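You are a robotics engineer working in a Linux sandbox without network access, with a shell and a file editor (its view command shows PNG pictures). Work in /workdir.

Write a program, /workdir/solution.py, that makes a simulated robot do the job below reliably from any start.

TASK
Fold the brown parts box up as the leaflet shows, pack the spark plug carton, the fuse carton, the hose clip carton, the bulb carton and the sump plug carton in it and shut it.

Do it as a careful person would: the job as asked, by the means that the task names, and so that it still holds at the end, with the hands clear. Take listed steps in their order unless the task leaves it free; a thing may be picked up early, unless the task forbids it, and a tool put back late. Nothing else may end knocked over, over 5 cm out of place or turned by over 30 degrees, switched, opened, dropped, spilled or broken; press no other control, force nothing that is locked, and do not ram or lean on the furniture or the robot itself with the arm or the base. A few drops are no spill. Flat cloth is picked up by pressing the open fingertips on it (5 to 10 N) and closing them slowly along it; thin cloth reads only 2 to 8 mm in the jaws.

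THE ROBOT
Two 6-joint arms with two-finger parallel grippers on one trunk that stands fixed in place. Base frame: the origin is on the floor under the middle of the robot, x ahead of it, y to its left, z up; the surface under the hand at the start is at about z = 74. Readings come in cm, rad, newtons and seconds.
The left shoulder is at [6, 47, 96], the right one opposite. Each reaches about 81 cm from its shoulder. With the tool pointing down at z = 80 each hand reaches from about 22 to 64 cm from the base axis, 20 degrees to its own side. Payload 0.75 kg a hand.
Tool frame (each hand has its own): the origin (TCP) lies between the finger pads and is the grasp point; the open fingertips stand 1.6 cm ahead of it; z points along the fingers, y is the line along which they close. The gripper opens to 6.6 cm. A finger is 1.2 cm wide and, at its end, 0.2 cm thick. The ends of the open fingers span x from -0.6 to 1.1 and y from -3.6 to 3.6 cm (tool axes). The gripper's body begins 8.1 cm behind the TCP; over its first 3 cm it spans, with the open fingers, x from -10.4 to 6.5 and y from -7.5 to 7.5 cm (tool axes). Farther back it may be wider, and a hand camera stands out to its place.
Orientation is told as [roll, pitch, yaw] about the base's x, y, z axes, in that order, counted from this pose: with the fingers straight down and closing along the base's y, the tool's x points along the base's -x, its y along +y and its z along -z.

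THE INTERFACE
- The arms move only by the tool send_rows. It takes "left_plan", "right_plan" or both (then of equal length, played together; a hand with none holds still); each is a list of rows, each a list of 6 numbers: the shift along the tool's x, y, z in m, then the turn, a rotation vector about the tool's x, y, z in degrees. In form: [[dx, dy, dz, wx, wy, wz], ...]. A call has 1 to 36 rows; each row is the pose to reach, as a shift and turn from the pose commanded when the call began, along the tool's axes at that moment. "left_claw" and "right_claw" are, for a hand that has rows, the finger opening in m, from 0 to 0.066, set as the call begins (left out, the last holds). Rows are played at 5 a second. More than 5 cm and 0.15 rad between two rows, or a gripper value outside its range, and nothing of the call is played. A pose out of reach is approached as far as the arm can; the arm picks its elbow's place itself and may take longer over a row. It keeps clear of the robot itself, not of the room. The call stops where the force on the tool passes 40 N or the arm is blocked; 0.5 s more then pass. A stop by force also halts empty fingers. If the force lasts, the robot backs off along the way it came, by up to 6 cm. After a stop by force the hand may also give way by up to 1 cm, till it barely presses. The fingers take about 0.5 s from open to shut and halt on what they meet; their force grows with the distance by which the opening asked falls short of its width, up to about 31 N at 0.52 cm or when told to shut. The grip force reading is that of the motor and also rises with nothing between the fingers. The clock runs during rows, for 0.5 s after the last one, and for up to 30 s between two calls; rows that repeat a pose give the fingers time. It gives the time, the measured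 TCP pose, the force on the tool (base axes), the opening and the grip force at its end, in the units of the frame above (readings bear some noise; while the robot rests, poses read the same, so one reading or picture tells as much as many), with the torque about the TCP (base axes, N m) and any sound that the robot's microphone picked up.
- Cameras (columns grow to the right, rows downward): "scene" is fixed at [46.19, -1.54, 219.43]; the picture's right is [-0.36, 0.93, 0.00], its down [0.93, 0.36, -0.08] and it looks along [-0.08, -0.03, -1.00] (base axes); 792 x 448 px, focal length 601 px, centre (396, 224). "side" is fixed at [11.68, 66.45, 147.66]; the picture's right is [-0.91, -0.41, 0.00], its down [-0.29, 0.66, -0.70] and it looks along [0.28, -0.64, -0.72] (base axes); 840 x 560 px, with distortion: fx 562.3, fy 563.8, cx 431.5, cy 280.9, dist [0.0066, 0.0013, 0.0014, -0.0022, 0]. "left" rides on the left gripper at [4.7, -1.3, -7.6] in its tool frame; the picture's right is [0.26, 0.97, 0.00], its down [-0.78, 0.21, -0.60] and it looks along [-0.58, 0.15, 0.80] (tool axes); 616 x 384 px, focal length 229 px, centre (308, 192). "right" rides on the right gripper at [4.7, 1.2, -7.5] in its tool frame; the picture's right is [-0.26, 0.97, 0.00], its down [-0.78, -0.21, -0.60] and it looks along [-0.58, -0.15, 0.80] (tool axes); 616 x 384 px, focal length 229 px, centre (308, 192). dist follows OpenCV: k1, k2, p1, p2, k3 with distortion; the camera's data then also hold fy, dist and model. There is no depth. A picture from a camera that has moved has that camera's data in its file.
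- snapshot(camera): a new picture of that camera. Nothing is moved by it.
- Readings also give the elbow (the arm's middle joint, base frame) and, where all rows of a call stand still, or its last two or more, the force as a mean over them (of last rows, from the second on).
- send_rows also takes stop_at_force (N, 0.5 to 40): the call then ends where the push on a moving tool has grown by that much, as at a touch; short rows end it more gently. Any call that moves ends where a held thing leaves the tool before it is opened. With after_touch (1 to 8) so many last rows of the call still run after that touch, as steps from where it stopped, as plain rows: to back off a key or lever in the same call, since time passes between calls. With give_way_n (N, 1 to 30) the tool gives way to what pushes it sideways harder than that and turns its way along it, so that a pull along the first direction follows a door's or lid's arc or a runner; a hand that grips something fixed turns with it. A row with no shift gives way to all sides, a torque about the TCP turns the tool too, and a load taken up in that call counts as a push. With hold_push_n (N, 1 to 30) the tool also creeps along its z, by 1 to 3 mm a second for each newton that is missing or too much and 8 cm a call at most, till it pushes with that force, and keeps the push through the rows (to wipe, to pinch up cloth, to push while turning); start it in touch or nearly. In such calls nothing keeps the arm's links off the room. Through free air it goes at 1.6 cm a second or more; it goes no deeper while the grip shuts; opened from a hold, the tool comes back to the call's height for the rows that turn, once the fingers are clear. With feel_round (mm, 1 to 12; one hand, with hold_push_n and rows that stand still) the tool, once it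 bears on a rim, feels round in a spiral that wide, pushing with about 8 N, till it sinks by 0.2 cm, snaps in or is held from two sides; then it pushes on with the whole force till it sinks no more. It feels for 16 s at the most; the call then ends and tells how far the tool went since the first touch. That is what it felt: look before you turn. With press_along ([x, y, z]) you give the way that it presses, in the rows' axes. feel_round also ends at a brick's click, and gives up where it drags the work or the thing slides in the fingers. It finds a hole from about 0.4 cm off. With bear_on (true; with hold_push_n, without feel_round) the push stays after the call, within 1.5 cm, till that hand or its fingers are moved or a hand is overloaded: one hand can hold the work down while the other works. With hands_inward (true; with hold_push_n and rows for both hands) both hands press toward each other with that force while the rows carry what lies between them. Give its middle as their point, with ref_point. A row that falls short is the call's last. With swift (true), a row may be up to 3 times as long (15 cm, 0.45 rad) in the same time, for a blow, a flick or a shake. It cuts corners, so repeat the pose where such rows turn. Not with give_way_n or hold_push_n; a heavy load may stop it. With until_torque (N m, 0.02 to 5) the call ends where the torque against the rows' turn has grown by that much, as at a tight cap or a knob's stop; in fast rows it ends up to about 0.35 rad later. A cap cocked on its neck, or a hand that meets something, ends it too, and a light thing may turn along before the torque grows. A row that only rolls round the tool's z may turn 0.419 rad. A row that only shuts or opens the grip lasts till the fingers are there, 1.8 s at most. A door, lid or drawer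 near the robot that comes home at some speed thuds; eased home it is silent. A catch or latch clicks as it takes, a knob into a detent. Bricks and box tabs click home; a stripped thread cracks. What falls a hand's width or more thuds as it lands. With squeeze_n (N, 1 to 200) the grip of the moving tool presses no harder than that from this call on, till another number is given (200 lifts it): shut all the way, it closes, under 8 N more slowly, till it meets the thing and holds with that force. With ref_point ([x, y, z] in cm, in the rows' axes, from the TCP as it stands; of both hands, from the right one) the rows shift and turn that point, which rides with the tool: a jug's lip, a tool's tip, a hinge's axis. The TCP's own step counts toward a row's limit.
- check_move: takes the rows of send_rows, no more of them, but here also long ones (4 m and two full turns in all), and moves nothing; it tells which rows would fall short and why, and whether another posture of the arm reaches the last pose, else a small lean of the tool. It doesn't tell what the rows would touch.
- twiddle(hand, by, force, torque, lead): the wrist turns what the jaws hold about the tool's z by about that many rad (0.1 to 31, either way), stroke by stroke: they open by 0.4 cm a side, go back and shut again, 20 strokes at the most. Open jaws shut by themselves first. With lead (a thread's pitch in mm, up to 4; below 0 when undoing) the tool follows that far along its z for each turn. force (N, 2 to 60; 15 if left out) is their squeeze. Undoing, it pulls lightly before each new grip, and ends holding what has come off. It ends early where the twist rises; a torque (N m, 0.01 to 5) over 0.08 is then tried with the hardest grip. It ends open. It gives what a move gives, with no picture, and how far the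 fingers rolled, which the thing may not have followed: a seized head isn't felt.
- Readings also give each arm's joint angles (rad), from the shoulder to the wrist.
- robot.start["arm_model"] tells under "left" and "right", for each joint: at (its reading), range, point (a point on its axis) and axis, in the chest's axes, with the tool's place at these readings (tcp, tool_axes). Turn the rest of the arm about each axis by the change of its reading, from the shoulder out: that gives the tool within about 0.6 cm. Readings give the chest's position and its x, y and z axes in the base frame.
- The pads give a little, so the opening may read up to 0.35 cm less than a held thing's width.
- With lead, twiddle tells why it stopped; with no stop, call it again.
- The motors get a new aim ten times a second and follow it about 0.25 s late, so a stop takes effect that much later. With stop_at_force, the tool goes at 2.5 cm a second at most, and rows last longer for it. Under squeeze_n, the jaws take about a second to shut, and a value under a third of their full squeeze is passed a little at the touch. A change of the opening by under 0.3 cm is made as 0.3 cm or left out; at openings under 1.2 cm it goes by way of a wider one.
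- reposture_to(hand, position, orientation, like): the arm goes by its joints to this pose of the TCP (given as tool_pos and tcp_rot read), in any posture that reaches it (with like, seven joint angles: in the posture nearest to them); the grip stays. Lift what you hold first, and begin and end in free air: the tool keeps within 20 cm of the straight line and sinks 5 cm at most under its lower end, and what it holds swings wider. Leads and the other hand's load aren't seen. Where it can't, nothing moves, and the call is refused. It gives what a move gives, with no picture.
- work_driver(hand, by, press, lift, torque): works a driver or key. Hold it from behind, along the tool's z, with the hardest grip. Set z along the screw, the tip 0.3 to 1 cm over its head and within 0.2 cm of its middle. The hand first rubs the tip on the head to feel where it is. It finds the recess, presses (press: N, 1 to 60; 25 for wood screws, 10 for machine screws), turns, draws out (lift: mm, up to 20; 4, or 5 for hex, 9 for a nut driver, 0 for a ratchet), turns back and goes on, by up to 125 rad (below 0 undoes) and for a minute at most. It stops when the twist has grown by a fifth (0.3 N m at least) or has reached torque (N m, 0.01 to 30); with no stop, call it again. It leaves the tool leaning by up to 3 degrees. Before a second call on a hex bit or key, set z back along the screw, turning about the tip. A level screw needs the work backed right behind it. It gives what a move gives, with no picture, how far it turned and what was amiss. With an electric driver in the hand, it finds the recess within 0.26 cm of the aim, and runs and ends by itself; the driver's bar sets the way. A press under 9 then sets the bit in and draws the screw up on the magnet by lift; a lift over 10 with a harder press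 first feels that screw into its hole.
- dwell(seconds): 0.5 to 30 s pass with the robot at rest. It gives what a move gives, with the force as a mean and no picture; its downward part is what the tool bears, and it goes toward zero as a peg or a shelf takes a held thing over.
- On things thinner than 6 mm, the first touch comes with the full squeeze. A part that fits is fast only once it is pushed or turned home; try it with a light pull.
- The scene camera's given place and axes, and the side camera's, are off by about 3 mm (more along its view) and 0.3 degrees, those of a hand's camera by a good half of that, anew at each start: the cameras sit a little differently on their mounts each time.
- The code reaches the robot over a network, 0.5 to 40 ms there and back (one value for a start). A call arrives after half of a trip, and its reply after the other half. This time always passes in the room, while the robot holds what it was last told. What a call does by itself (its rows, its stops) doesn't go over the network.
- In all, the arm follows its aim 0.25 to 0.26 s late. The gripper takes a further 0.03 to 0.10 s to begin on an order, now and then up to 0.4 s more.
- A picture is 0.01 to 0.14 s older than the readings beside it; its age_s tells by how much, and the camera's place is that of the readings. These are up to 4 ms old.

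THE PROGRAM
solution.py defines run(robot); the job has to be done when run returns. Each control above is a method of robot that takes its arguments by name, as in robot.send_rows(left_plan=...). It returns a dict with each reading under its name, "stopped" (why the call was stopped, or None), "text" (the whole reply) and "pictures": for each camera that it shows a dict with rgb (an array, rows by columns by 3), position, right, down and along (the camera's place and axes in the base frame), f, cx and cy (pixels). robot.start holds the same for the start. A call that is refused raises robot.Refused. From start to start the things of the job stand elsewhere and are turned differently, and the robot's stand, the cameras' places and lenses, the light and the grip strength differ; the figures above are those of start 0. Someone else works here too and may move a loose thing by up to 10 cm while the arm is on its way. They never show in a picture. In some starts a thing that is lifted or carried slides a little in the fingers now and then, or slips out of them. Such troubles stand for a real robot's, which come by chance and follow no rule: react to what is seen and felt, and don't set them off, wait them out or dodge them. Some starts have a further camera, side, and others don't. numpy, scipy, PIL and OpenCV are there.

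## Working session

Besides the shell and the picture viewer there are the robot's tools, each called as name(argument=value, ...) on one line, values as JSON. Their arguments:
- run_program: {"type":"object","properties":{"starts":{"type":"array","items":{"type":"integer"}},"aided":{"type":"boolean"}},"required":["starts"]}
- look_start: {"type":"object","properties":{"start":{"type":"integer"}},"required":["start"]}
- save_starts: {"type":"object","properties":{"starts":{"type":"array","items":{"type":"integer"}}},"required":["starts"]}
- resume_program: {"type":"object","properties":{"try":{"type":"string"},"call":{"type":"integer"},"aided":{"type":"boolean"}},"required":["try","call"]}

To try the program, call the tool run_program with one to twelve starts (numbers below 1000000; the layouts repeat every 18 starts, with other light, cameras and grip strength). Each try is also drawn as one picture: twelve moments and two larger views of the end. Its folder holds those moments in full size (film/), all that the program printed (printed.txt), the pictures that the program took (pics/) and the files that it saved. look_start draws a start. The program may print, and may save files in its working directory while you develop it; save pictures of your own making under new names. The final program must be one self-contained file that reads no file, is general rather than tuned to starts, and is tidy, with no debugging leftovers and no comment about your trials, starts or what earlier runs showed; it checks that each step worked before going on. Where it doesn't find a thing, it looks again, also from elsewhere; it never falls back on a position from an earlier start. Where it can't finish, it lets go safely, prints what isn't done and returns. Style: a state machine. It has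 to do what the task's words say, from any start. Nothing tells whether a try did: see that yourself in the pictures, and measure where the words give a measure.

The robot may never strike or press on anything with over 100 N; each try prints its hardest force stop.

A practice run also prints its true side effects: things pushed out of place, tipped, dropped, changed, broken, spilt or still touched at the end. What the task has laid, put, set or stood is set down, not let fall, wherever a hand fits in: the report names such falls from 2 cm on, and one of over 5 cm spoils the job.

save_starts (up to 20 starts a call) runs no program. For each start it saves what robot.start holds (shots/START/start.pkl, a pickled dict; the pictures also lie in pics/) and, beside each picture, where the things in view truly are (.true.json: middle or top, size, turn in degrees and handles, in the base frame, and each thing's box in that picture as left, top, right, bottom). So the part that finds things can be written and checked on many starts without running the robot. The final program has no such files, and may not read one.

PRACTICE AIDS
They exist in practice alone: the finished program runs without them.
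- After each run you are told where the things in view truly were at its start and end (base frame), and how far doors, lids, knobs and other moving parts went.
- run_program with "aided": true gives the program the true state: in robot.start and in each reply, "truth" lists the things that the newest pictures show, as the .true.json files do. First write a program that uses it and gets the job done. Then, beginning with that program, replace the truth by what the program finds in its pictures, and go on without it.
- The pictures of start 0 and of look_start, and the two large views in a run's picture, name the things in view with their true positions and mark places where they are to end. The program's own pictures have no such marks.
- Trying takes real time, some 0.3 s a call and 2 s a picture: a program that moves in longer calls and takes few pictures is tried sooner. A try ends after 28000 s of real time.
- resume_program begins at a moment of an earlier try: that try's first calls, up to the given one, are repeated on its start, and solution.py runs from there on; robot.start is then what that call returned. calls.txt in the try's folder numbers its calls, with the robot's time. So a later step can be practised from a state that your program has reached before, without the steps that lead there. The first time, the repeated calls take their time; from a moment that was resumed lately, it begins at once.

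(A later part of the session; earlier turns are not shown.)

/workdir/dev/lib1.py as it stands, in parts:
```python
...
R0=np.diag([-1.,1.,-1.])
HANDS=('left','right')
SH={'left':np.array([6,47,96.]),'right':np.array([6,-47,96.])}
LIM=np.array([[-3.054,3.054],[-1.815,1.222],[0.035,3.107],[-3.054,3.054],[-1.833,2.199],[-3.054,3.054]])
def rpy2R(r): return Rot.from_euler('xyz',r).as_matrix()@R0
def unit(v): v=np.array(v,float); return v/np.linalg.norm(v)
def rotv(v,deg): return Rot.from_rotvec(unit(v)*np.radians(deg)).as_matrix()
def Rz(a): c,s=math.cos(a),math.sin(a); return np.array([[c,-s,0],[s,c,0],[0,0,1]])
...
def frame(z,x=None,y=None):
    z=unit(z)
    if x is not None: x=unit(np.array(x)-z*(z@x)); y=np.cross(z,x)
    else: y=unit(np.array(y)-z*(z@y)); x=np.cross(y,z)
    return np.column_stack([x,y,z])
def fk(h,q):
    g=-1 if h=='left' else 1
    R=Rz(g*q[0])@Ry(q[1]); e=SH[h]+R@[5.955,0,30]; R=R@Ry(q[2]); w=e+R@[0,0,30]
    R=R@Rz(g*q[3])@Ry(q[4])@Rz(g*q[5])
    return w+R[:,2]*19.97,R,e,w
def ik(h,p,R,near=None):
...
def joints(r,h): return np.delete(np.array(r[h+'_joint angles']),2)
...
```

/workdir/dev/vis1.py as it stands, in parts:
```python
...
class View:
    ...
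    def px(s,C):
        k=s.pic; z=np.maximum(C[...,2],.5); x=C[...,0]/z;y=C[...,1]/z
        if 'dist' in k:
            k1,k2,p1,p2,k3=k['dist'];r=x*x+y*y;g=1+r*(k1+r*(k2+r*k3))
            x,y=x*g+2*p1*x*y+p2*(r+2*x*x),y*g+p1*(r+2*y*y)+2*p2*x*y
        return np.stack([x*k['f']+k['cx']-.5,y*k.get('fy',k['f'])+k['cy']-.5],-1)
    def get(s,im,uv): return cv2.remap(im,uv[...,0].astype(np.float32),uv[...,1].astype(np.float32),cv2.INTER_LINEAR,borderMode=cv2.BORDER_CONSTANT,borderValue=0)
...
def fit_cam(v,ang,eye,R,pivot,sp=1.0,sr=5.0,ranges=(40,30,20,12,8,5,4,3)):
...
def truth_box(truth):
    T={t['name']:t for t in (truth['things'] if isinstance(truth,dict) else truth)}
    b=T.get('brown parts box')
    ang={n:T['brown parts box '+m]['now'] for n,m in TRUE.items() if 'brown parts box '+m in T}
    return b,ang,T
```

```bash
cd /workdir; sort runs/004_start2/out.txt | cut -c1-150 | uniq -c | sort -rn | head -4; cat > dev/t3.py <<'E'
import sys; sys.path.insert(0,'dev')
from vis1 import *
from scipy.optimize import least_squares
D=pickle.load(open('runs/004_start2/data.pkl','rb'))
def jac(h,q):
    p,R=fk(h,q)[:2]; J=[]
    for d in np.eye(6)*1e-5:
        a,b=fk(h,q+d)[:2]; J.append(np.r_[(a-p)/100,Rot.from_matrix(b@R.T).as_rotvec()]/1e-5)
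    return np.array(J).T
for h in HANDS:
    d=[x for x in D if x['h']==h]
    E=np.array([x['cmd']-x['q'] for x in d]); M=np.array([x['cmd']-x['before'] for x in d]); T=np.array([-jac(h,x['q']).T@np.r_[x['F'],x['M']] for x in d])
    for j in range(6):
        big=abs(M[:,j])>.03
        print(h,j,'lag + %.4f+-%.4f  - %.4f+-%.4f'%(E[big&(M[:,j]>0),j].mean(),E[big&(M[:,j]>0),j].std(),E[big&(M[:,j]<0),j].mean(),E[big&(M[:,j]<0),j].std()),'tau fit',np.polyfit(E[:,j],T[:,j],1),'corr %.2f'%np.corrcoef(E[:,j],T[:,j])[0,1],'tau+ %.2f tau- %.2f'%(T[big&(M[:,j]>0),j].mean(),T[big&(M[:,j]<0),j].mean()))
L=pickle.load(open('runs/004_start2/log.pkl','rb'))
b,ang,T=truth_box(L[0]['truth'])
d=np.array(T['brown parts box lid flap']['centre'])-T['brown parts box inner wall']['centre']; yaw=math.atan2(d[1],d[0])-np.pi/2
c=np.array([*b['centre'][:2],74.0]); B=Rz(yaw); obs={h:[] for h in HANDS}
for l in L[1:]:
    v=View(l['pic']); h=l['cam']
    p=np.array(l['state'][h+'_tool_pos']);R=rpy2R(l['state'][h+'_tcp_rot'])
    f=fit_cam(v,{},B.T@(v.p-c),B.T@v.R,B.T@(p-c),2,10)
    if not f or f['n']<.5*f['tot']: print('bad',f and (f['n'],f['tot']));continue
    obs[h].append((ik(h,p,R,joints(l['state'],h)),p,R,B@f['x'][:3],B@f['x'][3:],f['H']))
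for h in HANDS:
    def grav(q):
        _,R,e,w=fk(h,q); f=lambda q:(lambda p,R,e,w:(e[2]*1.2+w[2]*.9+(p-R[:,2]*12-R[:,0]*1.5)[2]*.9))(*fk(h,q))/100*9.8
        return np.array([(f(q+d)-f(q))/1e-5 for d in np.eye(6)*1e-5])
    def res(x,use,raw=False):
        x=x*use; out=[]
        for q,p,R,dp,dr,H in obs[h]:
            a,b=fk(h,q+x[:6]-x[15:21]*grav(q))[:2]; a=a+b@x[6:9]+x[12:15]; b=b@Rot.from_rotvec(x[9:12]).as_matrix()
            e=np.r_[a-p-dp,np.degrees(Rot.from_matrix(b@R.T).as_rotvec()-dr)]; out.append(e)
        return np.array(out) if raw else np.r_[(np.array(out)/[.1,.1,.1,.4,.4,.4]).ravel(),x/np.r_[[.1]*6,[1]*3,[.1]*3,[.2]*3,[.05]*6]]
    print(h,len(obs[h]))
    for name,use in (('tool',[0]*6+[1]*9+[0]*6),('joints',[1]*6+[0]*6+[1]*3+[0]*6),('j+tool',[1]*15+[0]*6),('all',[1]*21)):
        x=least_squares(res,np.zeros(21),args=(np.array(use),)).x
        print(' ',name,'rms',np.sqrt((res(x,np.array(use),1)**2).mean(0)),'q',np.degrees(x[:6]),'t',x[6:9],np.degrees(x[9:12]),'w',x[12:15],'g',np.degrees(x[15:]))
E
python3 dev/t3.py
```

```text
     98 None []
      1 right t 3.4 cmd [ 25. -45. 105.] err [ 0.06  0.05 -0.09] [ 0.69 -0.29 -0.23] F [1.3, -0.1, 0.2] gap 6.6 None
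      1 left t 3.4 cmd [ 25.  45. 105.] err [ 0.15 -0.13  0.05] [-0.69 -0.12  0.11] F [1.5, -0.9, 1.1] gap 6.6 None
left 0 lag + 0.0027+-0.0026  - -0.0029+-0.0045 tau fit [18.44  0.  ] corr 0.21 tau+ 0.16 tau- -0.11
left 1 lag + -0.0007+-0.0054  - -0.0227+-0.0079 tau fit [-2.17 -0.18] corr -0.08 tau+ -0.33 tau- -0.13
left 2 lag + 0.0142+-0.0070  - 0.0020+-0.0087 tau fit [55.46 -0.37] corr 0.60 tau+ 0.85 tau- -0.86
left 3 lag + 0.0074+-0.0069  - 0.0039+-0.0033 tau fit [1.52 0.02] corr 0.08 tau+ 0.03 tau- 0.06
left 4 lag + -0.0072+-0.0061  - -0.0085+-0.0042 tau fit [-9.39 -0.04] corr -0.07 tau+ -0.55 tau- 0.63
left 5 lag + 0.0044+-0.0060  - -0.0071+-0.0047 tau fit [2.47 0.01] corr 0.52 tau+ 0.03 tau- -0.02
right 0 lag + 0.0027+-0.0019  - 0.0004+-0.0066 tau fit [11.21  0.05] corr 0.13 tau+ 0.13 tau- -0.07
right 1 lag + 0.0045+-0.0103  - -0.0187+-0.0079 tau fit [-7.72 -0.26] corr -0.24 tau+ -0.34 tau- 0.03
right 2 lag + 0.0086+-0.0063  - -0.0008+-0.0187 tau fit [27.36 -0.11] corr 0.38 tau+ 0.94 tau- -1.03
right 3 lag + 0.0014+-0.0042  - -0.0055+-0.0093 tau fit [-0.68 -0.01] corr -0.04 tau+ 0.00 tau- 0.01
right 4 lag + -0.0042+-0.0105  - -0.0060+-0.0043 tau fit [6.92 0.01] corr 0.06 tau+ -0.53 tau- 0.50
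right 5 lag + 0.0080+-0.0065  - -0.0045+-0.0037 tau fit [ 1.9  -0.01] corr 0.49 tau+ 0.02 tau- -0.03
left 16
  tool rms [0.08 0.08 0.12 0.78 0.59 0.42] q [  0.    19.85 -89.81 -17.13  16.   113.51] t [-0.17 -0.18 -0.18] [ 0.64  0.23 -1.67] w [0.23 0.15 0.1 ] g [0. 0. 0. 0. 0. 0.]
  joints rms [0.17 0.09 0.06 0.22 0.2  0.18] q [-0.7   0.01  0.12  1.49 -0.08  0.24] t [-1.6   2.15  1.34] [ 0. -0.  0.] w [ 0.03 -0.11  0.27] g [0. 0. 0. 0. 0. 0.]
  j+tool rms [0.03 0.03 0.03 0.17 0.13 0.11] q [-0.53  0.1  -0.22  1.51  0.25  0.21] t [-0.19 -0.14 -0.21] [-0.08 -0.01 -0.21] w [ 0.07  0.11 -0.03] g [0. 0. 0. 0. 0. 0.]
  all rms [0.03 0.02 0.03 0.18 0.13 0.11] q [-0.54 -0.04  0.07  1.5   0.26  0.21] t [-0.18 -0.14 -0.24] [-0.09  0.01 -0.21] w [ 0.06  0.1  -0.07] g [ 0.    0.01 -0.06 -0.31  0.01 -0.26]
right 16
  tool rms [0.06 0.1  0.07 0.61 0.5  0.28] q [  0.    -2.84  48.86   0.53  41.59 -23.86] t [ 0.36 -0.02 -0.4 ] [-0.49 -0.07 -0.77] w [ 0.17  0.12 -0.1 ] g [0. 0. 0. 0. 0. 0.]
  joints rms [0.23 0.21 0.06 0.18 0.14 0.12] q [ 0.02 -0.49  0.94  0.96 -0.97 -1.23] t [-0.92 -3.37  2.95] [-0. -0.  0.] w [ 0.25 -0.24  0.16] g [0. 0. 0. 0. 0. 0.]
  j+tool rms [0.03 0.06 0.04 0.06 0.09 0.1 ] q [-0.27 -0.31  0.61  0.86 -0.82 -0.72] t [ 0.36 -0.04 -0.21] [-0.18  0.17 -0.72] w [0.09 0.1  0.05] g [0. 0. 0. 0. 0. 0.]
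  all rms [0.03 0.06 0.03 0.07 0.09 0.1 ] q [-0.27 -0.67  0.78  0.86 -0.84 -0.72] t [ 0.36 -0.04 -0.2 ] [-0.19  0.16 -0.72] w [0.1  0.11 0.01] g [ 0.    0.02 -0.02  0.07  0.29  0.23]
```

```bash
cd /workdir; cat > dev/t4.py <<'E'
import sys; sys.path.insert(0,'dev')
from vis1 import *
D=pickle.load(open('runs/004_start2/data.pkl','rb'))
im=np.full((900,1800,3),255,np.uint8)
for j in range(6):
    ox,oy=(j%3)*600+300,(j//3)*450+225
    for k in range(-4,5):
        cv2.line(im,(ox-280,oy+k*50),(ox+280,oy+k*50),(0,0,0) if k==0 else (220,220,220)); cv2.line(im,(ox+k*50,oy-200),(ox+k*50,oy+200),(0,0,0) if k==0 else (220,220,220))
    for x in D:
        q=ik(x['h'],*x['pos'],near=x['q'])
        m=np.clip((x['cmd']-x['before'])[j],-.055,.055); e=(x['cmd']-q)[j]
        cv2.circle(im,(int(ox+m*5000),int(oy-e*5000)),3,(255,0,0) if x['h']=='left' else (0,0,255),-1)
cv2.imwrite('dev/v.png',im[::1])
E
python3 dev/t4.py
```

```text
(no output)
```

View /workdir/dev/v.png

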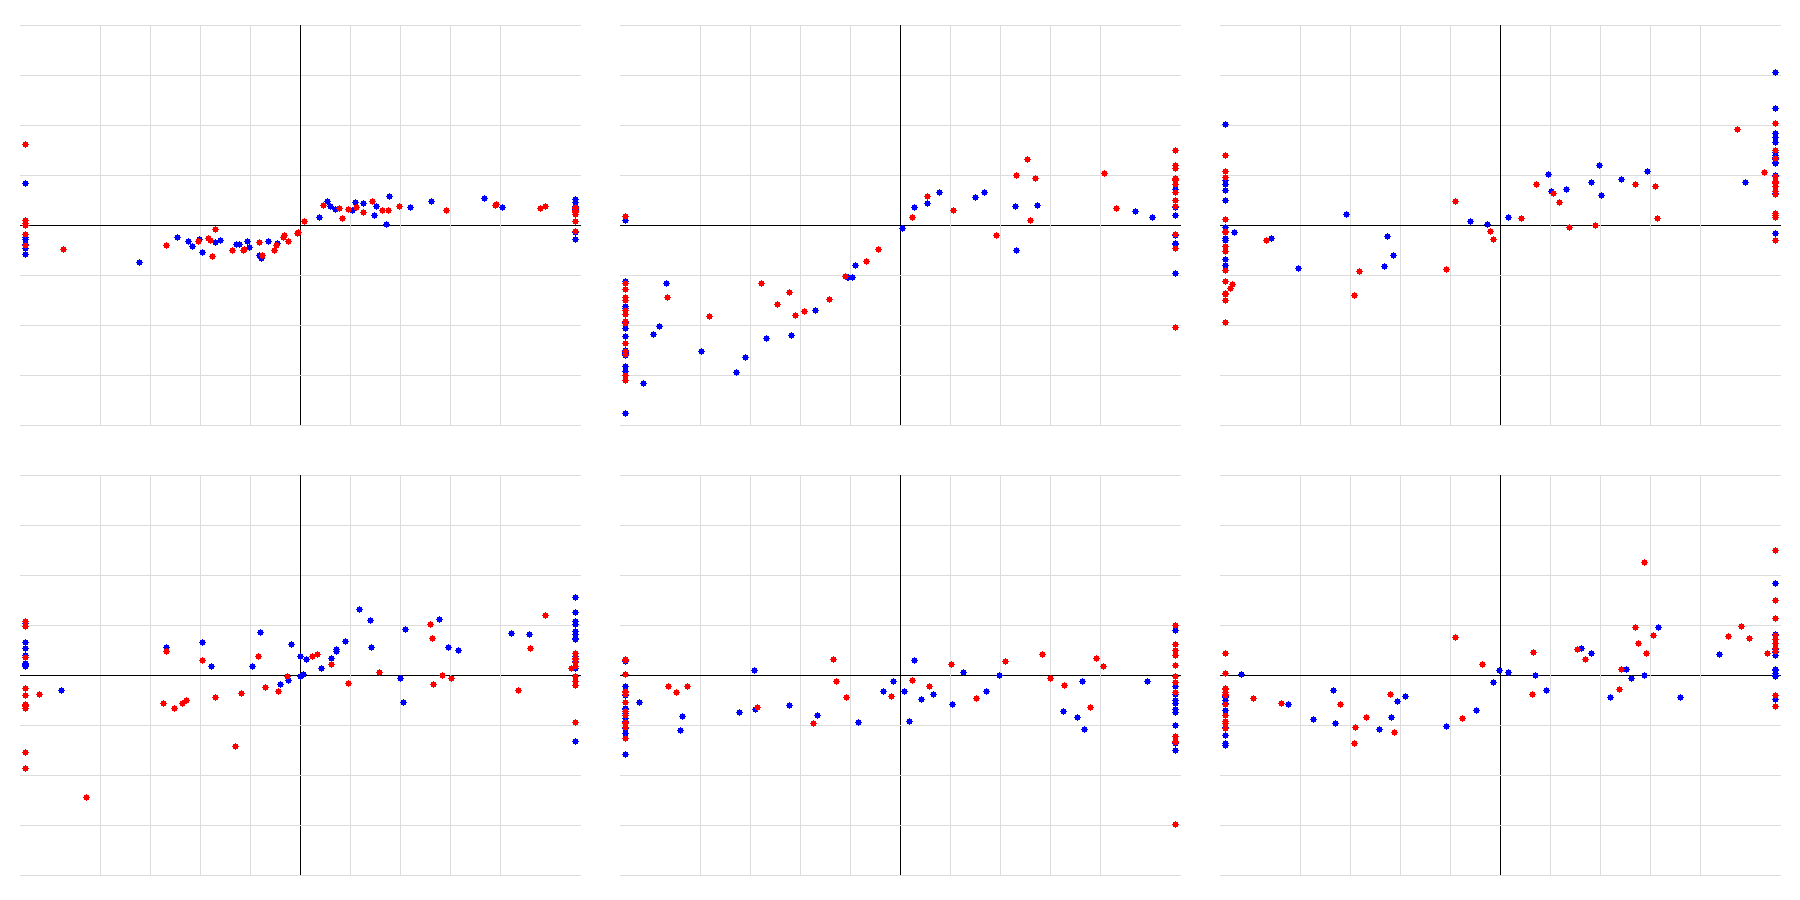

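```bash
cd /workdir; cat > dev/core.py <<'E'
from vis1 import *
import sys
from scipy.optimize import least_squares
UP=np.array([0,0,1.])
def slerp(A,B,s): return A@Rot.from_rotvec(Rot.from_matrix(A.T@B).as_rotvec()*s).as_matrix()
def angle(A,B): return Rot.from_matrix(A.T@B).magnitude()
class Arm:
    def __init__(s,h,r):
        s.h=h; s.dq=np.zeros(6); s.t=np.zeros(3); s.w=np.zeros(3); s.cam_t=np.zeros(3); s.gap=r[h+'_finger_gap']
        s.update(r); s.cmd=s.read; s.qc=s.q.copy(); s.goal=s.pose; s.qg=s.q+s.dq; s.bias=np.zeros(6)
    def update(s,r):
        s.read=(np.array(r[s.h+'_tool_pos']),rpy2R(r[s.h+'_tcp_rot'])); j=joints(r,s.h); q=ik(s.h,*s.read,near=j)
        s.q=j if q is None or np.abs(q-j).max()>.03 else q
        s.F=np.array(r[s.h+'_ft_force']); s.opening=r[s.h+'_finger_gap']
    def true(s,q):
        p,R=fk(s.h,q+s.dq)[:2]; return p+R@s.t,R@Rot.from_rotvec(s.w).as_matrix()
    @property
    def pose(s): return s.true(s.q)
    def solve(s,p,R,near):
        R=R@Rot.from_rotvec(-s.w).as_matrix(); q=ik(s.h,p-R@s.t,R,near+s.dq)
        if q is None: raise Exception(f'reach {s.h} {p}')
        q=q-s.dq
        if (q<LIM[:,0]).any() or (q>LIM[:,1]).any(): raise Exception(f'limit {s.h} {q}')
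        return q
class Rig:
    def __init__(s,robot):
        s.r=robot; s.last=robot.start; s.log=[]; s.arm={h:Arm(h,s.last) for h in HANDS}; s.n=0
        s.c=np.zeros(3); s.B=np.eye(3); s.ang={}
    def snap(s,cam,tag='',say=True):
        r=s.r.snapshot(camera=cam); s.n+=1
        s.log.append(dict(tag=tag,cam=cam,pic=r['pictures'][cam],truth=r.get('truth'),state={k:v for k,v in s.last.items() if k not in('pictures','truth')},pose={h:s.arm[h].pose for h in HANDS},n=s.n))
        pickle.dump(s.log[-1],open('log.pkl','ab'))
        if r.get('truth') and say:
            b,ang,T=truth_box(r['truth']); s.ang.update(ang)
            print(f'[{s.n}] {tag} {cam}',b and (b['centre'],b['yaw'],b['tilt']),{k:v for k,v in ang.items() if abs(v)>.5})
        return r
    def truth_pose(s,r):
        b,ang,T=truth_box(r['truth']); yaw=np.radians(b['yaw']); s.c=np.array([*b['centre'][:2],74.0]); s.B=Rz(yaw)
        v=View(r['pictures']['scene']); f=fit_cam(v,s.ang,s.B.T@(v.p-s.c),s.B.T@v.R,np.zeros(3),ranges=(8,5,4,3))
    def play(s,Q,claw=None,say=True,**kw):
        """Q: hand -> list of joint vectors (reading space), one per row"""
        n=max(len(q) for q in Q.values()); Q={h:list(q)+[q[-1]]*(n-len(q)) for h,q in Q.items()}
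        rows={h:[] for h in Q}; prev={h:s.arm[h].qc for h in Q}
        for k in range(n):
            m=1
            while True:
                P={h:[fk(h,prev[h]+(Q[h][k]-prev[h])*i/m)[:2] for i in range(m+1)] for h in Q}
                if all(np.linalg.norm(a[0]-b[0])<4 and angle(a[1],b[1])<.135 for p in P.values() for a,b in zip(p,p[1:])): break
                m+=1
            for h in Q: rows[h]+=[(prev[h]+(Q[h][k]-prev[h])*i/m,P[h][i]) for i in range(1,m+1)]; prev[h]=Q[h][k]
        n=len(rows[next(iter(Q))])
        for k in range(0,n,36):
            a={}
            for h in Q:
                A=s.arm[h]; p0,Ra=A.cmd
                a[h+'_plan']=[[float(z) for z in np.r_[Ra.T@(p-p0)/100,Rot.from_matrix(Ra.T@R).as_rotvec(degrees=True)]] for q,(p,R) in rows[h][k:k+36]]
                A.qc,A.cmd=rows[h][k:k+36][-1]
                if claw and h in claw and k==0: a[h+'_claw']=claw[h]/100; A.gap=claw[h]
            s.last=s.r.send_rows(**a,**kw); s.n+=1
            for A in s.arm.values(): A.update(s.last)
            extra=[l for l in s.last['text'].split('\n') if not l.startswith(('left','right','chest','clock'))]
            if extra: print('   !!',extra)
            if s.last['stopped']:
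                for h in Q: A=s.arm[h]; A.qc=A.q.copy(); A.cmd=A.read
                break
        if say:
            for h in Q:
                A=s.arm[h]; p,R=A.pose; pc,Rc=A.true(A.qc)
                print(f'({s.n}) {h[0]} tip',s.B.T@(p+R@[.25,0,1.6]-s.c),'lag',s.B.T@(p-pc),'F',s.B.T@A.F,'gap',A.opening,flush=True)
    def jgo(s,goals,hold=1,**kw):
        s.play({h:[s.arm[h].solve(p,R,s.arm[h].qc)]*(1+hold) for h,(p,R) in goals.items()},**kw)
        for h in goals: s.arm[h].goal=goals[h]
    def path(s,paths,step=1.0,astep=.1,hold=0,**kw):
        Q={}
        for h,P in paths.items():
            A=s.arm[h]; q=A.qc; Q[h]=[]; a=A.goal
            for b in P:
                m=max(1,math.ceil(np.linalg.norm(b[0]-a[0])/step),math.ceil(angle(a[1],b[1])/astep))
                for i in range(1,m+1):
                    q=A.solve(a[0]+(b[0]-a[0])*i/m,slerp(a[1],b[1],i/m),q); Q[h].append(q)
                a=b
            A.goal=a; Q[h]+=Q[h][-1:]*hold
        s.play(Q,**kw)
    def tip(s,pt,R,y=0.,x=.25,z=1.6):
        Rw=s.B@R; return s.c+s.B@np.array(pt,float)-Rw@[x,y,z],Rw
    def park(s,hs=HANDS,**kw): s.jgo({h:(np.array([27,42 if h=='left' else -42,102.]),R0) for h in hs},**kw)
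    def calibrate(s):
        for h,g in (('left',1),('right',-1)):
            A=s.arm[h]; obs=[]
            for d,tilt,side,roll in (((-3,10,15),.3,0,0),((2,8,10),.5,.4,70),((-6,6,10),.0,-.4,-70),((-3,2,10),.6,-.3,-20),((-4,14,11),.0,.3,30)):
                p=s.c+np.array(d)*[1,g,1]; out=unit(np.r_[(p-SH[h])[:2],0]); z=unit(-UP+out*tilt+np.cross(UP,out)*side*g)
                s.jgo({h:(p,frame(z,x=rotv(UP,roll*g)@-out))},say=False); v=View(s.snap(h,'cal',False)['pictures'][h]); p,R=A.read
                f=fit_cam(v,{},s.B.T@(v.p-s.c),s.B.T@v.R,s.B.T@(p-s.c),2,10)
                if f and f['n']>.5*f['tot']: obs.append((A.q,p,R,s.B@f['x'][:3],s.B@f['x'][3:]))
            def res(x):
                out=[]
                for q,p,R,dp,dr in obs:
                    a,b=fk(h,q+x[:6])[:2]; a=a+b@x[6:9]+x[12:15]; b=b@Rot.from_rotvec(x[9:12]).as_matrix()
                    out.append(np.r_[a-p-dp,np.degrees(Rot.from_matrix(b@R.T).as_rotvec()-dr)])
                return np.r_[(np.array(out)/[.06,.06,.06,.25,.25,.25]).ravel(),x/np.r_[[.03]*6,[.5]*3,[.05]*3,[.05]*3]]
            x=least_squares(res,np.zeros(15)).x; A.dq=x[:6]; A.w=x[9:12]; A.t=x[6:9]
            print(h,len(obs),'rms %.2f'%np.sqrt((res(x)**2).mean()),np.degrees(x[:6]),x[6:9],np.degrees(x[9:12]),x[12:])
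            s.park([h],say=False)
    def save(s,name):
        pickle.dump((s.arm,s.c,s.B,s.ang,s.n),open(f'{name}.state','wb')); print('== saved',name,'at call',s.n,flush=True)
    def load(s,path):
        s.arm,s.c,s.B,s.ang,s.n=pickle.load(open(path,'rb'))
def lean(deg,toward,**kw):
    """tool pointing down with its body leaning toward a horizontal direction"""
    return frame(-UP*math.cos(math.radians(deg))-unit(toward)*math.sin(math.radians(deg)),**kw)
def loadlog(run):
    import glob
    f=open(glob.glob(f'/workdir/runs/{run:03d}_*/log.pkl')[0],'rb'); L=[]
    while True:
        try: L.append(pickle.load(f))
        except EOFError: return L
E
cat > dev/show.py <<'E'
import sys; sys.path.insert(0,'/workdir/dev')
from core import *
L=[l for l in loadlog(int(sys.argv[1])) if l['tag'] not in('cal','start')]
if len(sys.argv)>2 and sys.argv[2]!='-': L=[l for l in L if any(str(l['n'])==a or l['tag']==a or l['cam']==a for a in sys.argv[2].split(','))]
W=int(sys.argv[3]) if len(sys.argv)>3 else 480; H=W*3//4; ims=[]
for l in L:
    im=l['pic']['rgb'][:,:,::-1]
    if l['cam'] in HANDS: im=im[::-1,::-1][:,52:-52]
    else:
        v=View(l['pic']); c=np.array([38,0,80.]); u=v.px((c-v.p)@v.R); r=30*l['pic']['f']/np.linalg.norm(c-v.p)
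        im=cv2.getRectSubPix(np.ascontiguousarray(im),(int(2*r),int(1.5*r)),(float(u[0]),float(u[1])))
    im=cv2.resize(im,(W,H),interpolation=cv2.INTER_CUBIC); im=(255*(im/255.)**.7).astype(np.uint8)
    cv2.putText(im,f"{l['n']} {l['tag']}",(4,16),0,.55,(0,255,255),2); ims.append(im)
k=min(len(ims),1920//W)
while len(ims)%k: ims.append(ims[0]*0)
cv2.imwrite('/workdir/dev/v.png',np.vstack([np.hstack(ims[i:i+k]) for i in range(0,len(ims),k)]))
E
cat > solution.py <<'E'
import sys; sys.path.insert(0,'/workdir/dev')
from core import *
def run(robot):
    sys.stdout=open('out.txt','w',buffering=1)
    g=Rig(robot); g.park(); g.truth_pose(g.snap('scene','start')); g.calibrate(); g.save('cal')
    F,K='left','right'
    RK=lean(35,[0.3,1,0],x=[0,1,0]); RK=lean(35,[0.3,1,0],x=[0,0,-1])
    g.jgo({K:g.tip([0,4,8],RK)},claw={K:0})
    for z in (1.5,.8,.3,-.2,-.7,-1.2): g.path({K:[g.tip([0,4,z],RK)]},hold=1)
    RF=lean(15,[0,-1,0],x=[0,-1,0]); s=np.sign(RF[0,1])
    g.jgo({F:g.tip([16.5,-3,8],RF,s*3.3)})
    for z in (1.5,.6,.2,-.1): g.path({F:[g.tip([16.5,-3,z],RF,s*3.3)]},hold=1)
    g.snap(F,'down')
    for x in (15.6,15.2,14.8): g.path({F:[g.tip([x,-3,-.1],RF,s*3.3)]},hold=1)
    g.snap(F,'in'); g.save('in')
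    for a in (10,20,30,45,60):
        r=4.6; g.path({F:[g.tip([10.17+r*np.cos(np.radians(a)),-3,r*np.sin(np.radians(a))],RF,s*3.3)]},step=.4,hold=1); g.snap(F,f'a{a}')
    g.snap('side','up')
    g.path({F:[g.tip([16,-3,5],RF,s*3.3),g.tip([16,-3,10],RF,s*3.3)]}); g.snap(F,'off');g.snap('side','off')
E
```

```text
(no output)
```

run_program(starts=[2], aided=true)

```text
start 2: the program ran to its end; ended at 79 s after 55 calls; force stops 0; side effects: kit box is still touched; picture: runs/005_start2/film.png
truly, at the start (base frame, cm): brown parts box middle [41.0, 2.0, 74.1], turned 172.0 degrees; spark plug carton middle [27.0, 41.8, 75.1], turned 19.0 degrees; brown parts box inside top [40.9, 1.8, 74.3], turned 172.0 degrees; fuse carton middle [42.8, 44.6, 75.0], turned 35.0 degrees; hose clip carton middle [54.2, 31.7, 75.2], turned 151.0 degrees; bulb carton middle [44.2, -41.0, 75.1], turned -85.0 degrees; sump plug carton middle [33.6, -35.9, 75.1], turned 161.0 degrees; brown parts box back wall middle [39.5, -8.0, 74.1], turned to -0.0 degrees (shut 90.0, open 0.0); brown parts box right back ear middle [26.9, -6.1, 74.1], turned to 0.0 degrees (shut 90.0, open 0.0); brown parts box right side middle [28.3, 3.8, 74.1], turned to 0.0 degrees (shut 90.0, open 0.0); brown parts box lid middle [38.2, -17.5, 74.1], turned to -0.0 degrees (shut 90.0, open 0.0); brown parts box right lid wing middle [26.5, -16.1, 74.1], turned to 0.0 degrees (shut 90.0, open 0.0); brown parts box inner wall middle [43.3, 17.8, 74.1], turned to -0.0 degrees (shut 90.0, open 0.0); brown parts box right front ear middle [29.7, 13.7, 74.1], turned to -0.0 degrees (shut 90.0, open 0.0); brown parts box wall top middle [42.9, 14.9, 74.1], turned to -0.0 degrees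 (shut 90.0, open 0.0); brown parts box left back ear middle [52.2, -9.8, 74.1], turned to 0.0 degrees (shut 90.0, open 0.0)
truly, at the end (base frame, cm): brown parts box middle [41.7, 2.6, 74.1], turned 172.0 degrees; spark plug carton middle [27.0, 41.8, 75.1], turned 19.0 degrees; brown parts box inside top [41.7, 2.4, 74.3], turned 172.0 degrees; fuse carton middle [42.8, 44.6, 75.0], turned 35.0 degrees; hose clip carton middle [54.2, 31.7, 75.2], turned 151.0 degrees; bulb carton middle [44.2, -41.0, 75.1], turned -85.0 degrees; sump plug carton middle [33.6, -35.9, 75.1], turned 161.0 degrees; brown parts box back wall middle [40.3, -7.4, 74.2], turned to 0.1 degrees (shut 90.0, open 0.0); brown parts box right side middle [29.0, 4.4, 74.2], turned to 0.1 degrees (shut 90.0, open 0.0); brown parts box right front ear middle [30.5, 14.3, 74.2], turned to 0.0 degrees (shut 90.0, open 0.0); brown parts box right back ear middle [27.6, -5.5, 74.2], turned to 0.1 degrees (shut 90.0, open 0.0); brown parts box left side middle [54.4, 0.8, 74.2], turned to 0.1 degrees (shut 90.0, open 0.0); brown parts box left back ear middle [53.0, -9.1, 74.2], turned to 0.1 degrees (shut 90.0, open 0.0); brown parts box front wall middle [43.2, 12.6, 74.2], turned to 0.0 degrees (shut 90.0, open 0.0); brown parts box lid middle [38.9, -16.8, 74.2], turned to -0.1 degrees (shut 90.0, open 0.0); brown parts box wall top middle [43.6, 15.5, 74.2], turned to -0.0 degrees (shut 90.0, open 0.0)
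truly, parts that move: brown parts box back wall turns from 90 (shut) to 0 (open) degrees: -0 at the start, -0 to 0.1 on the way, 0.1 at the end; brown parts box right back ear turns from 90 (shut) to 0 (open) degrees: 0 at the start, 0 to 0.1 on the way, 0.1 at the end; brown parts box right side turns from 90 (shut) to 0 (open) degrees: 0 at the start, 0 to 0.1 on the way, 0.1 at the end; brown parts box lid turns from 90 (shut) to 0 (open) degrees: -0 at the start, -0.1 to -0 on the way, -0.1 at the end; brown parts box right lid wing turns from 90 (shut) to 0 (open) degrees: 0 at the start, 0 to 0 on the way, 0 at the end; brown parts box inner wall turns from 90 (shut) to 0 (open) degrees: -0 at the start, -0 to -0 on the way, -0 at the end; brown parts box right front ear turns from 90 (shut) to 0 (open) degrees: -0 at the start, -0 to -0 on the way, 0 at the end; brown parts box wall top turns from 90 (shut) to 0 (open) degrees: -0 at the start, -0 to -0 on the way, -0 at the end
```

```bash
cd /workdir; cat runs/005*/out.txt; python3 dev/show.py 5
```

```text
(1) l tip [ 26.86  41.86 100.43] lag [ 0.11 -0.13  0.03] F [ 1.7 -1.2  1. ] gap 6.6
(1) r tip [ 26.76 -41.84 100.38] lag [ 0.01  0.14 -0.02] F [1.4 0.5 0.2] gap 6.6
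[2] start scene ([41.0, 2.0, 74.1], 172.0, 0) {}
left 5 rms 0.46 [-0.58 -0.04 -0.06  1.48  0.18  0.18] [-0.19 -0.09 -0.17] [-0.08 -0.06 -0.51] [-0.02  0.02 -0.02]
right 5 rms 1.69 [-0.54 -0.09  0.26  1.09 -0.78 -0.51] [ 0.39  0.16 -0.06] [ 0.14  0.06 -1.43] [0.05 0.04 0.07]
== saved cal at call 24
(25) r tip [0.21 4.29 8.26] lag [0.2  0.29 0.27] F [1.99 2.4  0.1 ] gap 0.0
(26) r tip [0.03 4.1  1.85] lag [0.02 0.1  0.35] F [1.84 1.98 1.2 ] gap 0.0
(27) r tip [0.08 4.13 1.21] lag [0.08 0.13 0.41] F [0.88 1.64 1.8 ] gap 0.0
(28) r tip [0.11 4.15 0.64] lag [0.11 0.14 0.34] F [1.33 1.3  1.5 ] gap 0.0
(29) r tip [0.07 4.06 0.41] lag [0.06 0.07 0.61] F [1.8  3.69 4.3 ] gap 0.0
(30) r tip [-0.19  3.72  0.39] lag [-0.18 -0.26  1.08] F [2.08 5.34 7.  ] gap 0.0
(31) r tip [-0.37  3.44  0.37] lag [-0.35 -0.53  1.55] F [ 3.13  6.5  12.5 ] gap 0.0
(32) l tip [13.23 -3.27  8.21] lag [ 0.03 -0.26  0.21] F [ 1.17 -1.86 -0.2 ] gap 6.6
(33) l tip [12.76 -2.81  2.05] lag [-0.42  0.18  0.55] F [ 0.06 -0.4   0.8 ] gap 6.6
(34) l tip [12.78 -2.78  1.12] lag [-0.4   0.21  0.52] F [ 0.32 -0.16  1.5 ] gap 6.6
(35) l tip [12.82 -2.86  0.67] lag [-0.37  0.14  0.47] F [ 0.71 -0.71  1.7 ] gap 6.6
(36) l tip [12.77 -2.77  0.64] lag [-0.41  0.23  0.74] F [ 1.51 -2.11  6.1 ] gap 6.57
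[37] down left ([41.5, 2.6, 74.1], 172.0, 0) {}
(38) l tip [12.72 -2.81  0.65] lag [0.43 0.2  0.75] F [ 9.19 -7.9  13.9 ] gap 6.51
(39) l tip [12.57 -2.75  0.68] lag [0.67 0.26 0.78] F [11.21 -9.33 16.8 ] gap 6.45
(40) l tip [12.12 -2.51  0.67] lag [0.62 0.49 0.77] F [ 8.56 -5.56 11.3 ] gap 6.51
[41] in left ([41.7, 2.6, 74.1], 172.0, 0) {}
== saved in at call 41
(42) l tip [11.73 -2.89  0.69] lag [ 0.33  0.12 -0.1 ] F [ 0.72 -0.81  0.5 ] gap 6.6
[43] a10 left ([41.7, 2.6, 74.1], 172.0, 0) {}
(44) l tip [11.67 -3.26  0.76] lag [ 0.46 -0.23 -0.81] F [-0.   -0.71 -1.3 ] gap 6.6
[45] a20 left ([41.7, 2.6, 74.1], 172.0, 0) {}
(46) l tip [11.41 -3.37  1.24] lag [ 0.53 -0.33 -1.05] F [ 0.27  0.24 -1.3 ] gap 6.6
[47] a30 left ([41.7, 2.6, 74.1], 172.0, 0) {}
(48) l tip [10.67 -3.39  2.21] lag [ 0.52 -0.36 -1.04] F [-0.23  0.17 -2.  ] gap 6.6
[49] a45 left ([41.7, 2.6, 74.1], 172.0, 0) {}
(50) l tip [ 9.69 -3.37  2.95] lag [ 0.5  -0.34 -1.03] F [ 1.06  0.35 -1.5 ] gap 6.6
[51] a60 left ([41.7, 2.6, 74.1], 172.0, 0) {}
[52] up side ([41.7, 2.6, 74.1], 172.0, 0) {}
(53) l tip [12.88 -3.54  9.03] lag [ 0.16 -0.51 -0.96] F [ 0.41 -0.04 -1.1 ] gap 6.6
[54] off left ([41.7, 2.6, 74.1], 172.0, 0) {}
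[55] off side ([41.7, 2.6, 74.1], 172.0, 0) {}
```

View /workdir/dev/v.png

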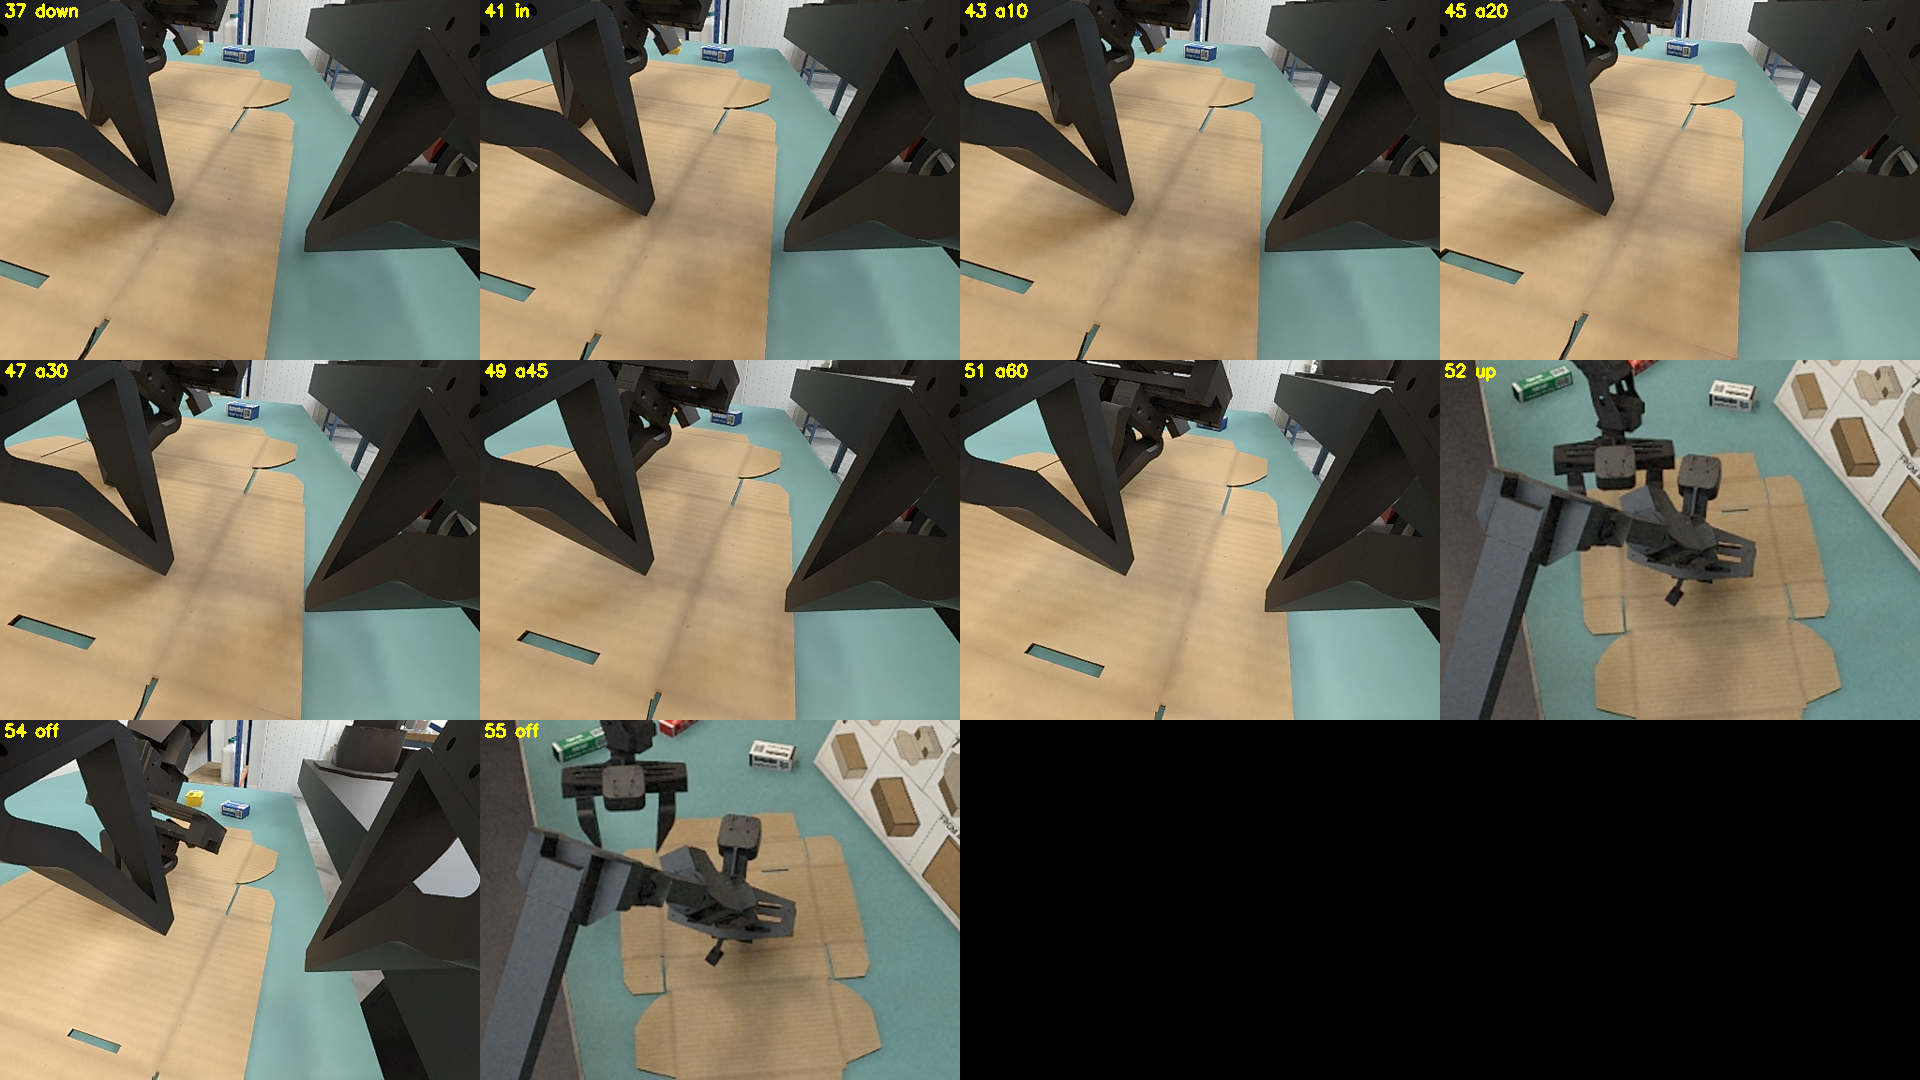

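```bash
cd /workdir; cat > solution.py <<'E'
import sys; sys.path.insert(0,'/workdir/dev')
from core import *
def run(robot):
    sys.stdout=open('out.txt','w',buffering=1)
    g=Rig(robot); g.park(); rng=np.random.default_rng(0); data=[]
    for k in range(22):
        G={}
        for h,s in (('left',1),('right',-1)):
            while True:
                a=rng.uniform(-.55,.3)*s; out=np.array([np.cos(a),np.sin(a),0]); p=SH[h]+out*rng.uniform(35,68); p[2]=rng.uniform(84,92)
                z=unit(-UP+out*rng.uniform(-.3,1.2)+np.cross(UP,out)*rng.uniform(-.7,.7)); R=frame(z,x=rotv(UP,rng.uniform(-110,110))@-out); q=ik(h,p,R)
                if q is not None and q[2]>.45 and q[4]>.3 and abs(q[5])<2.4 and q[1]<1.12 and abs(p[1])>20 and p[0]>35: break
            G[h]=(p,R)
        g.jgo(G,say=False); q0={h:g.arm[h].qc for h in HANDS}; sg=rng.choice([-1,1],6)
        for d in (1,-1,1):
            Q={h:[g.arm[h].qc+(q0[h]+d*sg*.025-g.arm[h].qc)*i/6 for i in range(1,7)] for h in HANDS}; b={h:g.arm[h].q for h in HANDS}
            g.play(Q,say=False)
            for h in HANDS: data.append(dict(h=h,cmd=g.arm[h].qc,q=g.arm[h].q,before=b[h],F=g.arm[h].F,M=g.last[h+'_moment']))
    pickle.dump(data,open('data.pkl','wb'))
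    print(robot.check_move(left_plan=[[0,0,0,0,0,0],[0,0,.6,0,0,0]])['text'])
E
cat > dev/t5.py <<'E'
import sys,glob; sys.path.insert(0,'dev')
from core import *
np.set_printoptions(precision=4)
def grav(h,q):
    f=lambda q:(lambda p,R,e,w:(e[2]*1.2+w[2]*.9+(p-R[:,2]*12-R[:,0]*1.0)[2]*.9))(*fk(h,q))/100*9.8
    return np.array([(f(q+d)-f(q))/1e-5 for d in np.eye(6)*1e-5])
for f in sorted(glob.glob('runs/00[67]*/data.pkl')):
  D=pickle.load(open(f,'rb'))
  for h in HANDS:
    d=[x for x in D if x['h']==h]
    E=np.array([x['cmd']-x['q'] for x in d]); M=np.array([x['q']-x['before'] for x in d]); G=np.array([grav(h,x['q']) for x in d])
    for j in range(6):
        k=abs(M[:,j])>.008; s=np.sign(M[k,j]); A=np.c_[s,G[k,j],s*abs(G[k,j])]
        x=np.linalg.solve(A.T@A+np.diag([0,.01,.01]),A.T@E[k,j]); print(h,j,k.sum(),'b,sag,bload',x,'rms %.4f raw %.4f'%((E[k,j]-A@x).std(),E[k,j].std()),'G %.1f..%.1f'%(G[:,j].min(),G[:,j].max()))
E
```

```text
(no output)
```

run_program(starts=[14])

```text
start 14: the program ran to its end; ended at 211 s after 90 calls; force stops 0; side effects: none; picture: runs/006_start14/film.png
truly, at the start (base frame, cm): brown parts box middle [35.1, -3.8, 74.1], turned 145.0 degrees; spark plug carton middle [29.3, 34.5, 75.1], turned -163.0 degrees; brown parts box inside top [35.0, -4.0, 74.3], turned 145.0 degrees; fuse carton middle [32.2, 22.2, 75.0], turned 117.0 degrees; hose clip carton middle [56.1, 22.1, 75.2], turned 164.0 degrees; bulb carton middle [35.2, -42.4, 75.1], turned 135.0 degrees; sump plug carton middle [56.4, -46.1, 75.1], turned 38.0 degrees; brown parts box right front ear middle [30.4, 11.7, 74.1], turned to -0.0 degrees (shut 90.0, open 0.0); brown parts box back wall middle [29.3, -12.1, 74.1],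 turned to -0.0 degrees (shut 90.0, open 0.0); brown parts box lid middle [23.8, -19.9, 74.1], turned to -0.0 degrees (shut 90.0, open 0.0); brown parts box left back ear middle [39.8, -19.4, 74.1], turned to 0.0 degrees (shut 90.0, open 0.0); brown parts box wall top middle [42.6, 6.9, 74.1], turned to -0.0 degrees (shut 90.0, open 0.0); brown parts box front wall middle [40.9, 4.4, 74.1], turned to -0.0 degrees (shut 90.0, open 0.0); brown parts box inner wall middle [44.3, 9.3, 74.1], turned to -0.0 degrees (shut 90.0, open 0.0); brown parts box left lid wing middle [33.2, -26.9, 74.1], turned to 0.0 degrees (shut 90.0, open 0.0); brown parts box right side middle [24.6, 3.5, 74.1], turned to 0.0 degrees (shut 90.0, open 0.0)
truly, at the end (base frame, cm): brown parts box middle [35.1, -3.8, 74.1], turned 145.0 degrees; spark plug carton middle [29.3, 34.5, 75.1], turned -163.0 degrees; brown parts box inside top [35.0, -4.0, 74.3], turned 145.0 degrees; fuse carton middle [32.2, 22.2, 75.0], turned 117.0 degrees; hose clip carton middle [56.1, 22.1, 75.2], turned 164.0 degrees; bulb carton middle [35.2, -42.4, 75.1], turned 135.0 degrees; sump plug carton middle [56.4, -46.1, 75.1], turned 38.0 degrees; brown parts box inner wall middle [44.3, 9.3, 74.1], turned to -0.0 degrees (shut 90.0, open 0.0); brown parts box wall top middle [42.6, 6.9, 74.1], turned to -0.0 degrees (shut 90.0, open 0.0); brown parts box left lid wing middle [33.2, -26.9, 74.1], turned to 0.0 degrees (shut 90.0, open 0.0); brown parts box front wall middle [40.9, 4.4, 74.1], turned to -0.0 degrees (shut 90.0, open 0.0); brown parts box left back ear middle [39.8, -19.4, 74.1], turned to 0.0 degrees (shut 90.0, open 0.0); brown parts box right front ear middle [30.4, 11.7, 74.1], turned to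 -0.0 degrees (shut 90.0, open 0.0); brown parts box left front ear middle [51.3, -3.0, 74.1], turned to -0.0 degrees (shut 90.0, open 0.0); brown parts box left side middle [45.6, -11.2, 74.1], turned to 0.0 degrees (shut 90.0, open 0.0); leaflet middle [71.7, -15.3, 87.3], turned -99.0 degrees
truly, parts that move: brown parts box right front ear turns from 90 (shut) to 0 (open) degrees: -0 at the start, -0 to -0 on the way, -0 at the end; brown parts box back wall turns from 90 (shut) to 0 (open) degrees: -0 at the start, -0 to -0 on the way, -0 at the end; brown parts box lid turns from 90 (shut) to 0 (open) degrees: -0 at the start, -0 to -0 on the way, -0 at the end; brown parts box left back ear turns from 90 (shut) to 0 (open) degrees: 0 at the start, 0 to 0 on the way, 0 at the end; brown parts box wall top turns from 90 (shut) to 0 (open) degrees: -0 at the start, -0 to -0 on the way, -0 at the end; brown parts box front wall turns from 90 (shut) to 0 (open) degrees: -0 at the start, -0 to -0 on the way, -0 at the end; brown parts box inner wall turns from 90 (shut) to 0 (open) degrees: -0 at the start, -0 to -0 on the way, -0 at the end; brown parts box left lid wing turns from 90 (shut) to 0 (open) degrees: 0 at the start, 0 to 0 on the way, 0 at the end
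```

```bash
cd /workdir; cat runs/006*/out.txt; python3 dev/t5.py
```

```text
(1) l tip [ 26.67  41.89 100.45] lag [-0.08 -0.08  0.05] F [1.5 0.  0.7] gap 6.6
(1) r tip [ 26.73 -41.7  100.28] lag [-0.01  0.28 -0.12] F [1.9 1.  0.9] gap 6.6
left hand would fall short: row 2 (row 2: joint 2 at its end (1 is at the shoulder); short by 31.1 cm and 0.0 rad; no clear posture reaches the last pose from here)
left 0 66 b,sag,bload [0.0042 0.     0.    ] rms 0.0021 raw 0.0048 G 0.0..0.0
left 1 56 b,sag,bload [0.0018 0.0011 0.001 ] rms 0.0039 raw 0.0141 G -13.9..-7.7
left 2 65 b,sag,bload [ 0.0158  0.0001 -0.0017] rms 0.0079 raw 0.0109 G -5.5..-3.7
left 3 64 b,sag,bload [0.0031 0.0153 0.0047] rms 0.0097 raw 0.0096 G -0.4..0.4
left 4 66 b,sag,bload [ 0.0027  0.0112 -0.003 ] rms 0.0075 raw 0.0081 G -0.5..0.3
left 5 64 b,sag,bload [0.0039 0.0153 0.0276] rms 0.0080 raw 0.0090 G -0.1..0.1
right 0 66 b,sag,bload [0.0047 0.     0.    ] rms 0.0024 raw 0.0053 G 0.0..0.0
right 1 58 b,sag,bload [0.001  0.0013 0.0011] rms 0.0043 raw 0.0128 G -13.2..-6.3
right 2 62 b,sag,bload [0.0043 0.0005 0.0003] rms 0.0066 raw 0.0089 G -5.3..-3.5
right 3 66 b,sag,bload [-0.0056 -0.0058  0.0411] rms 0.0101 raw 0.0102 G -0.4..0.4
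right 4 66 b,sag,bload [-0.0004 -0.0008  0.0151] rms 0.0064 raw 0.0068 G -0.3..0.4
right 5 66 b,sag,bload [ 0.0047 -0.0742 -0.1135] rms 0.0099 raw 0.0101 G -0.1..0.0
```

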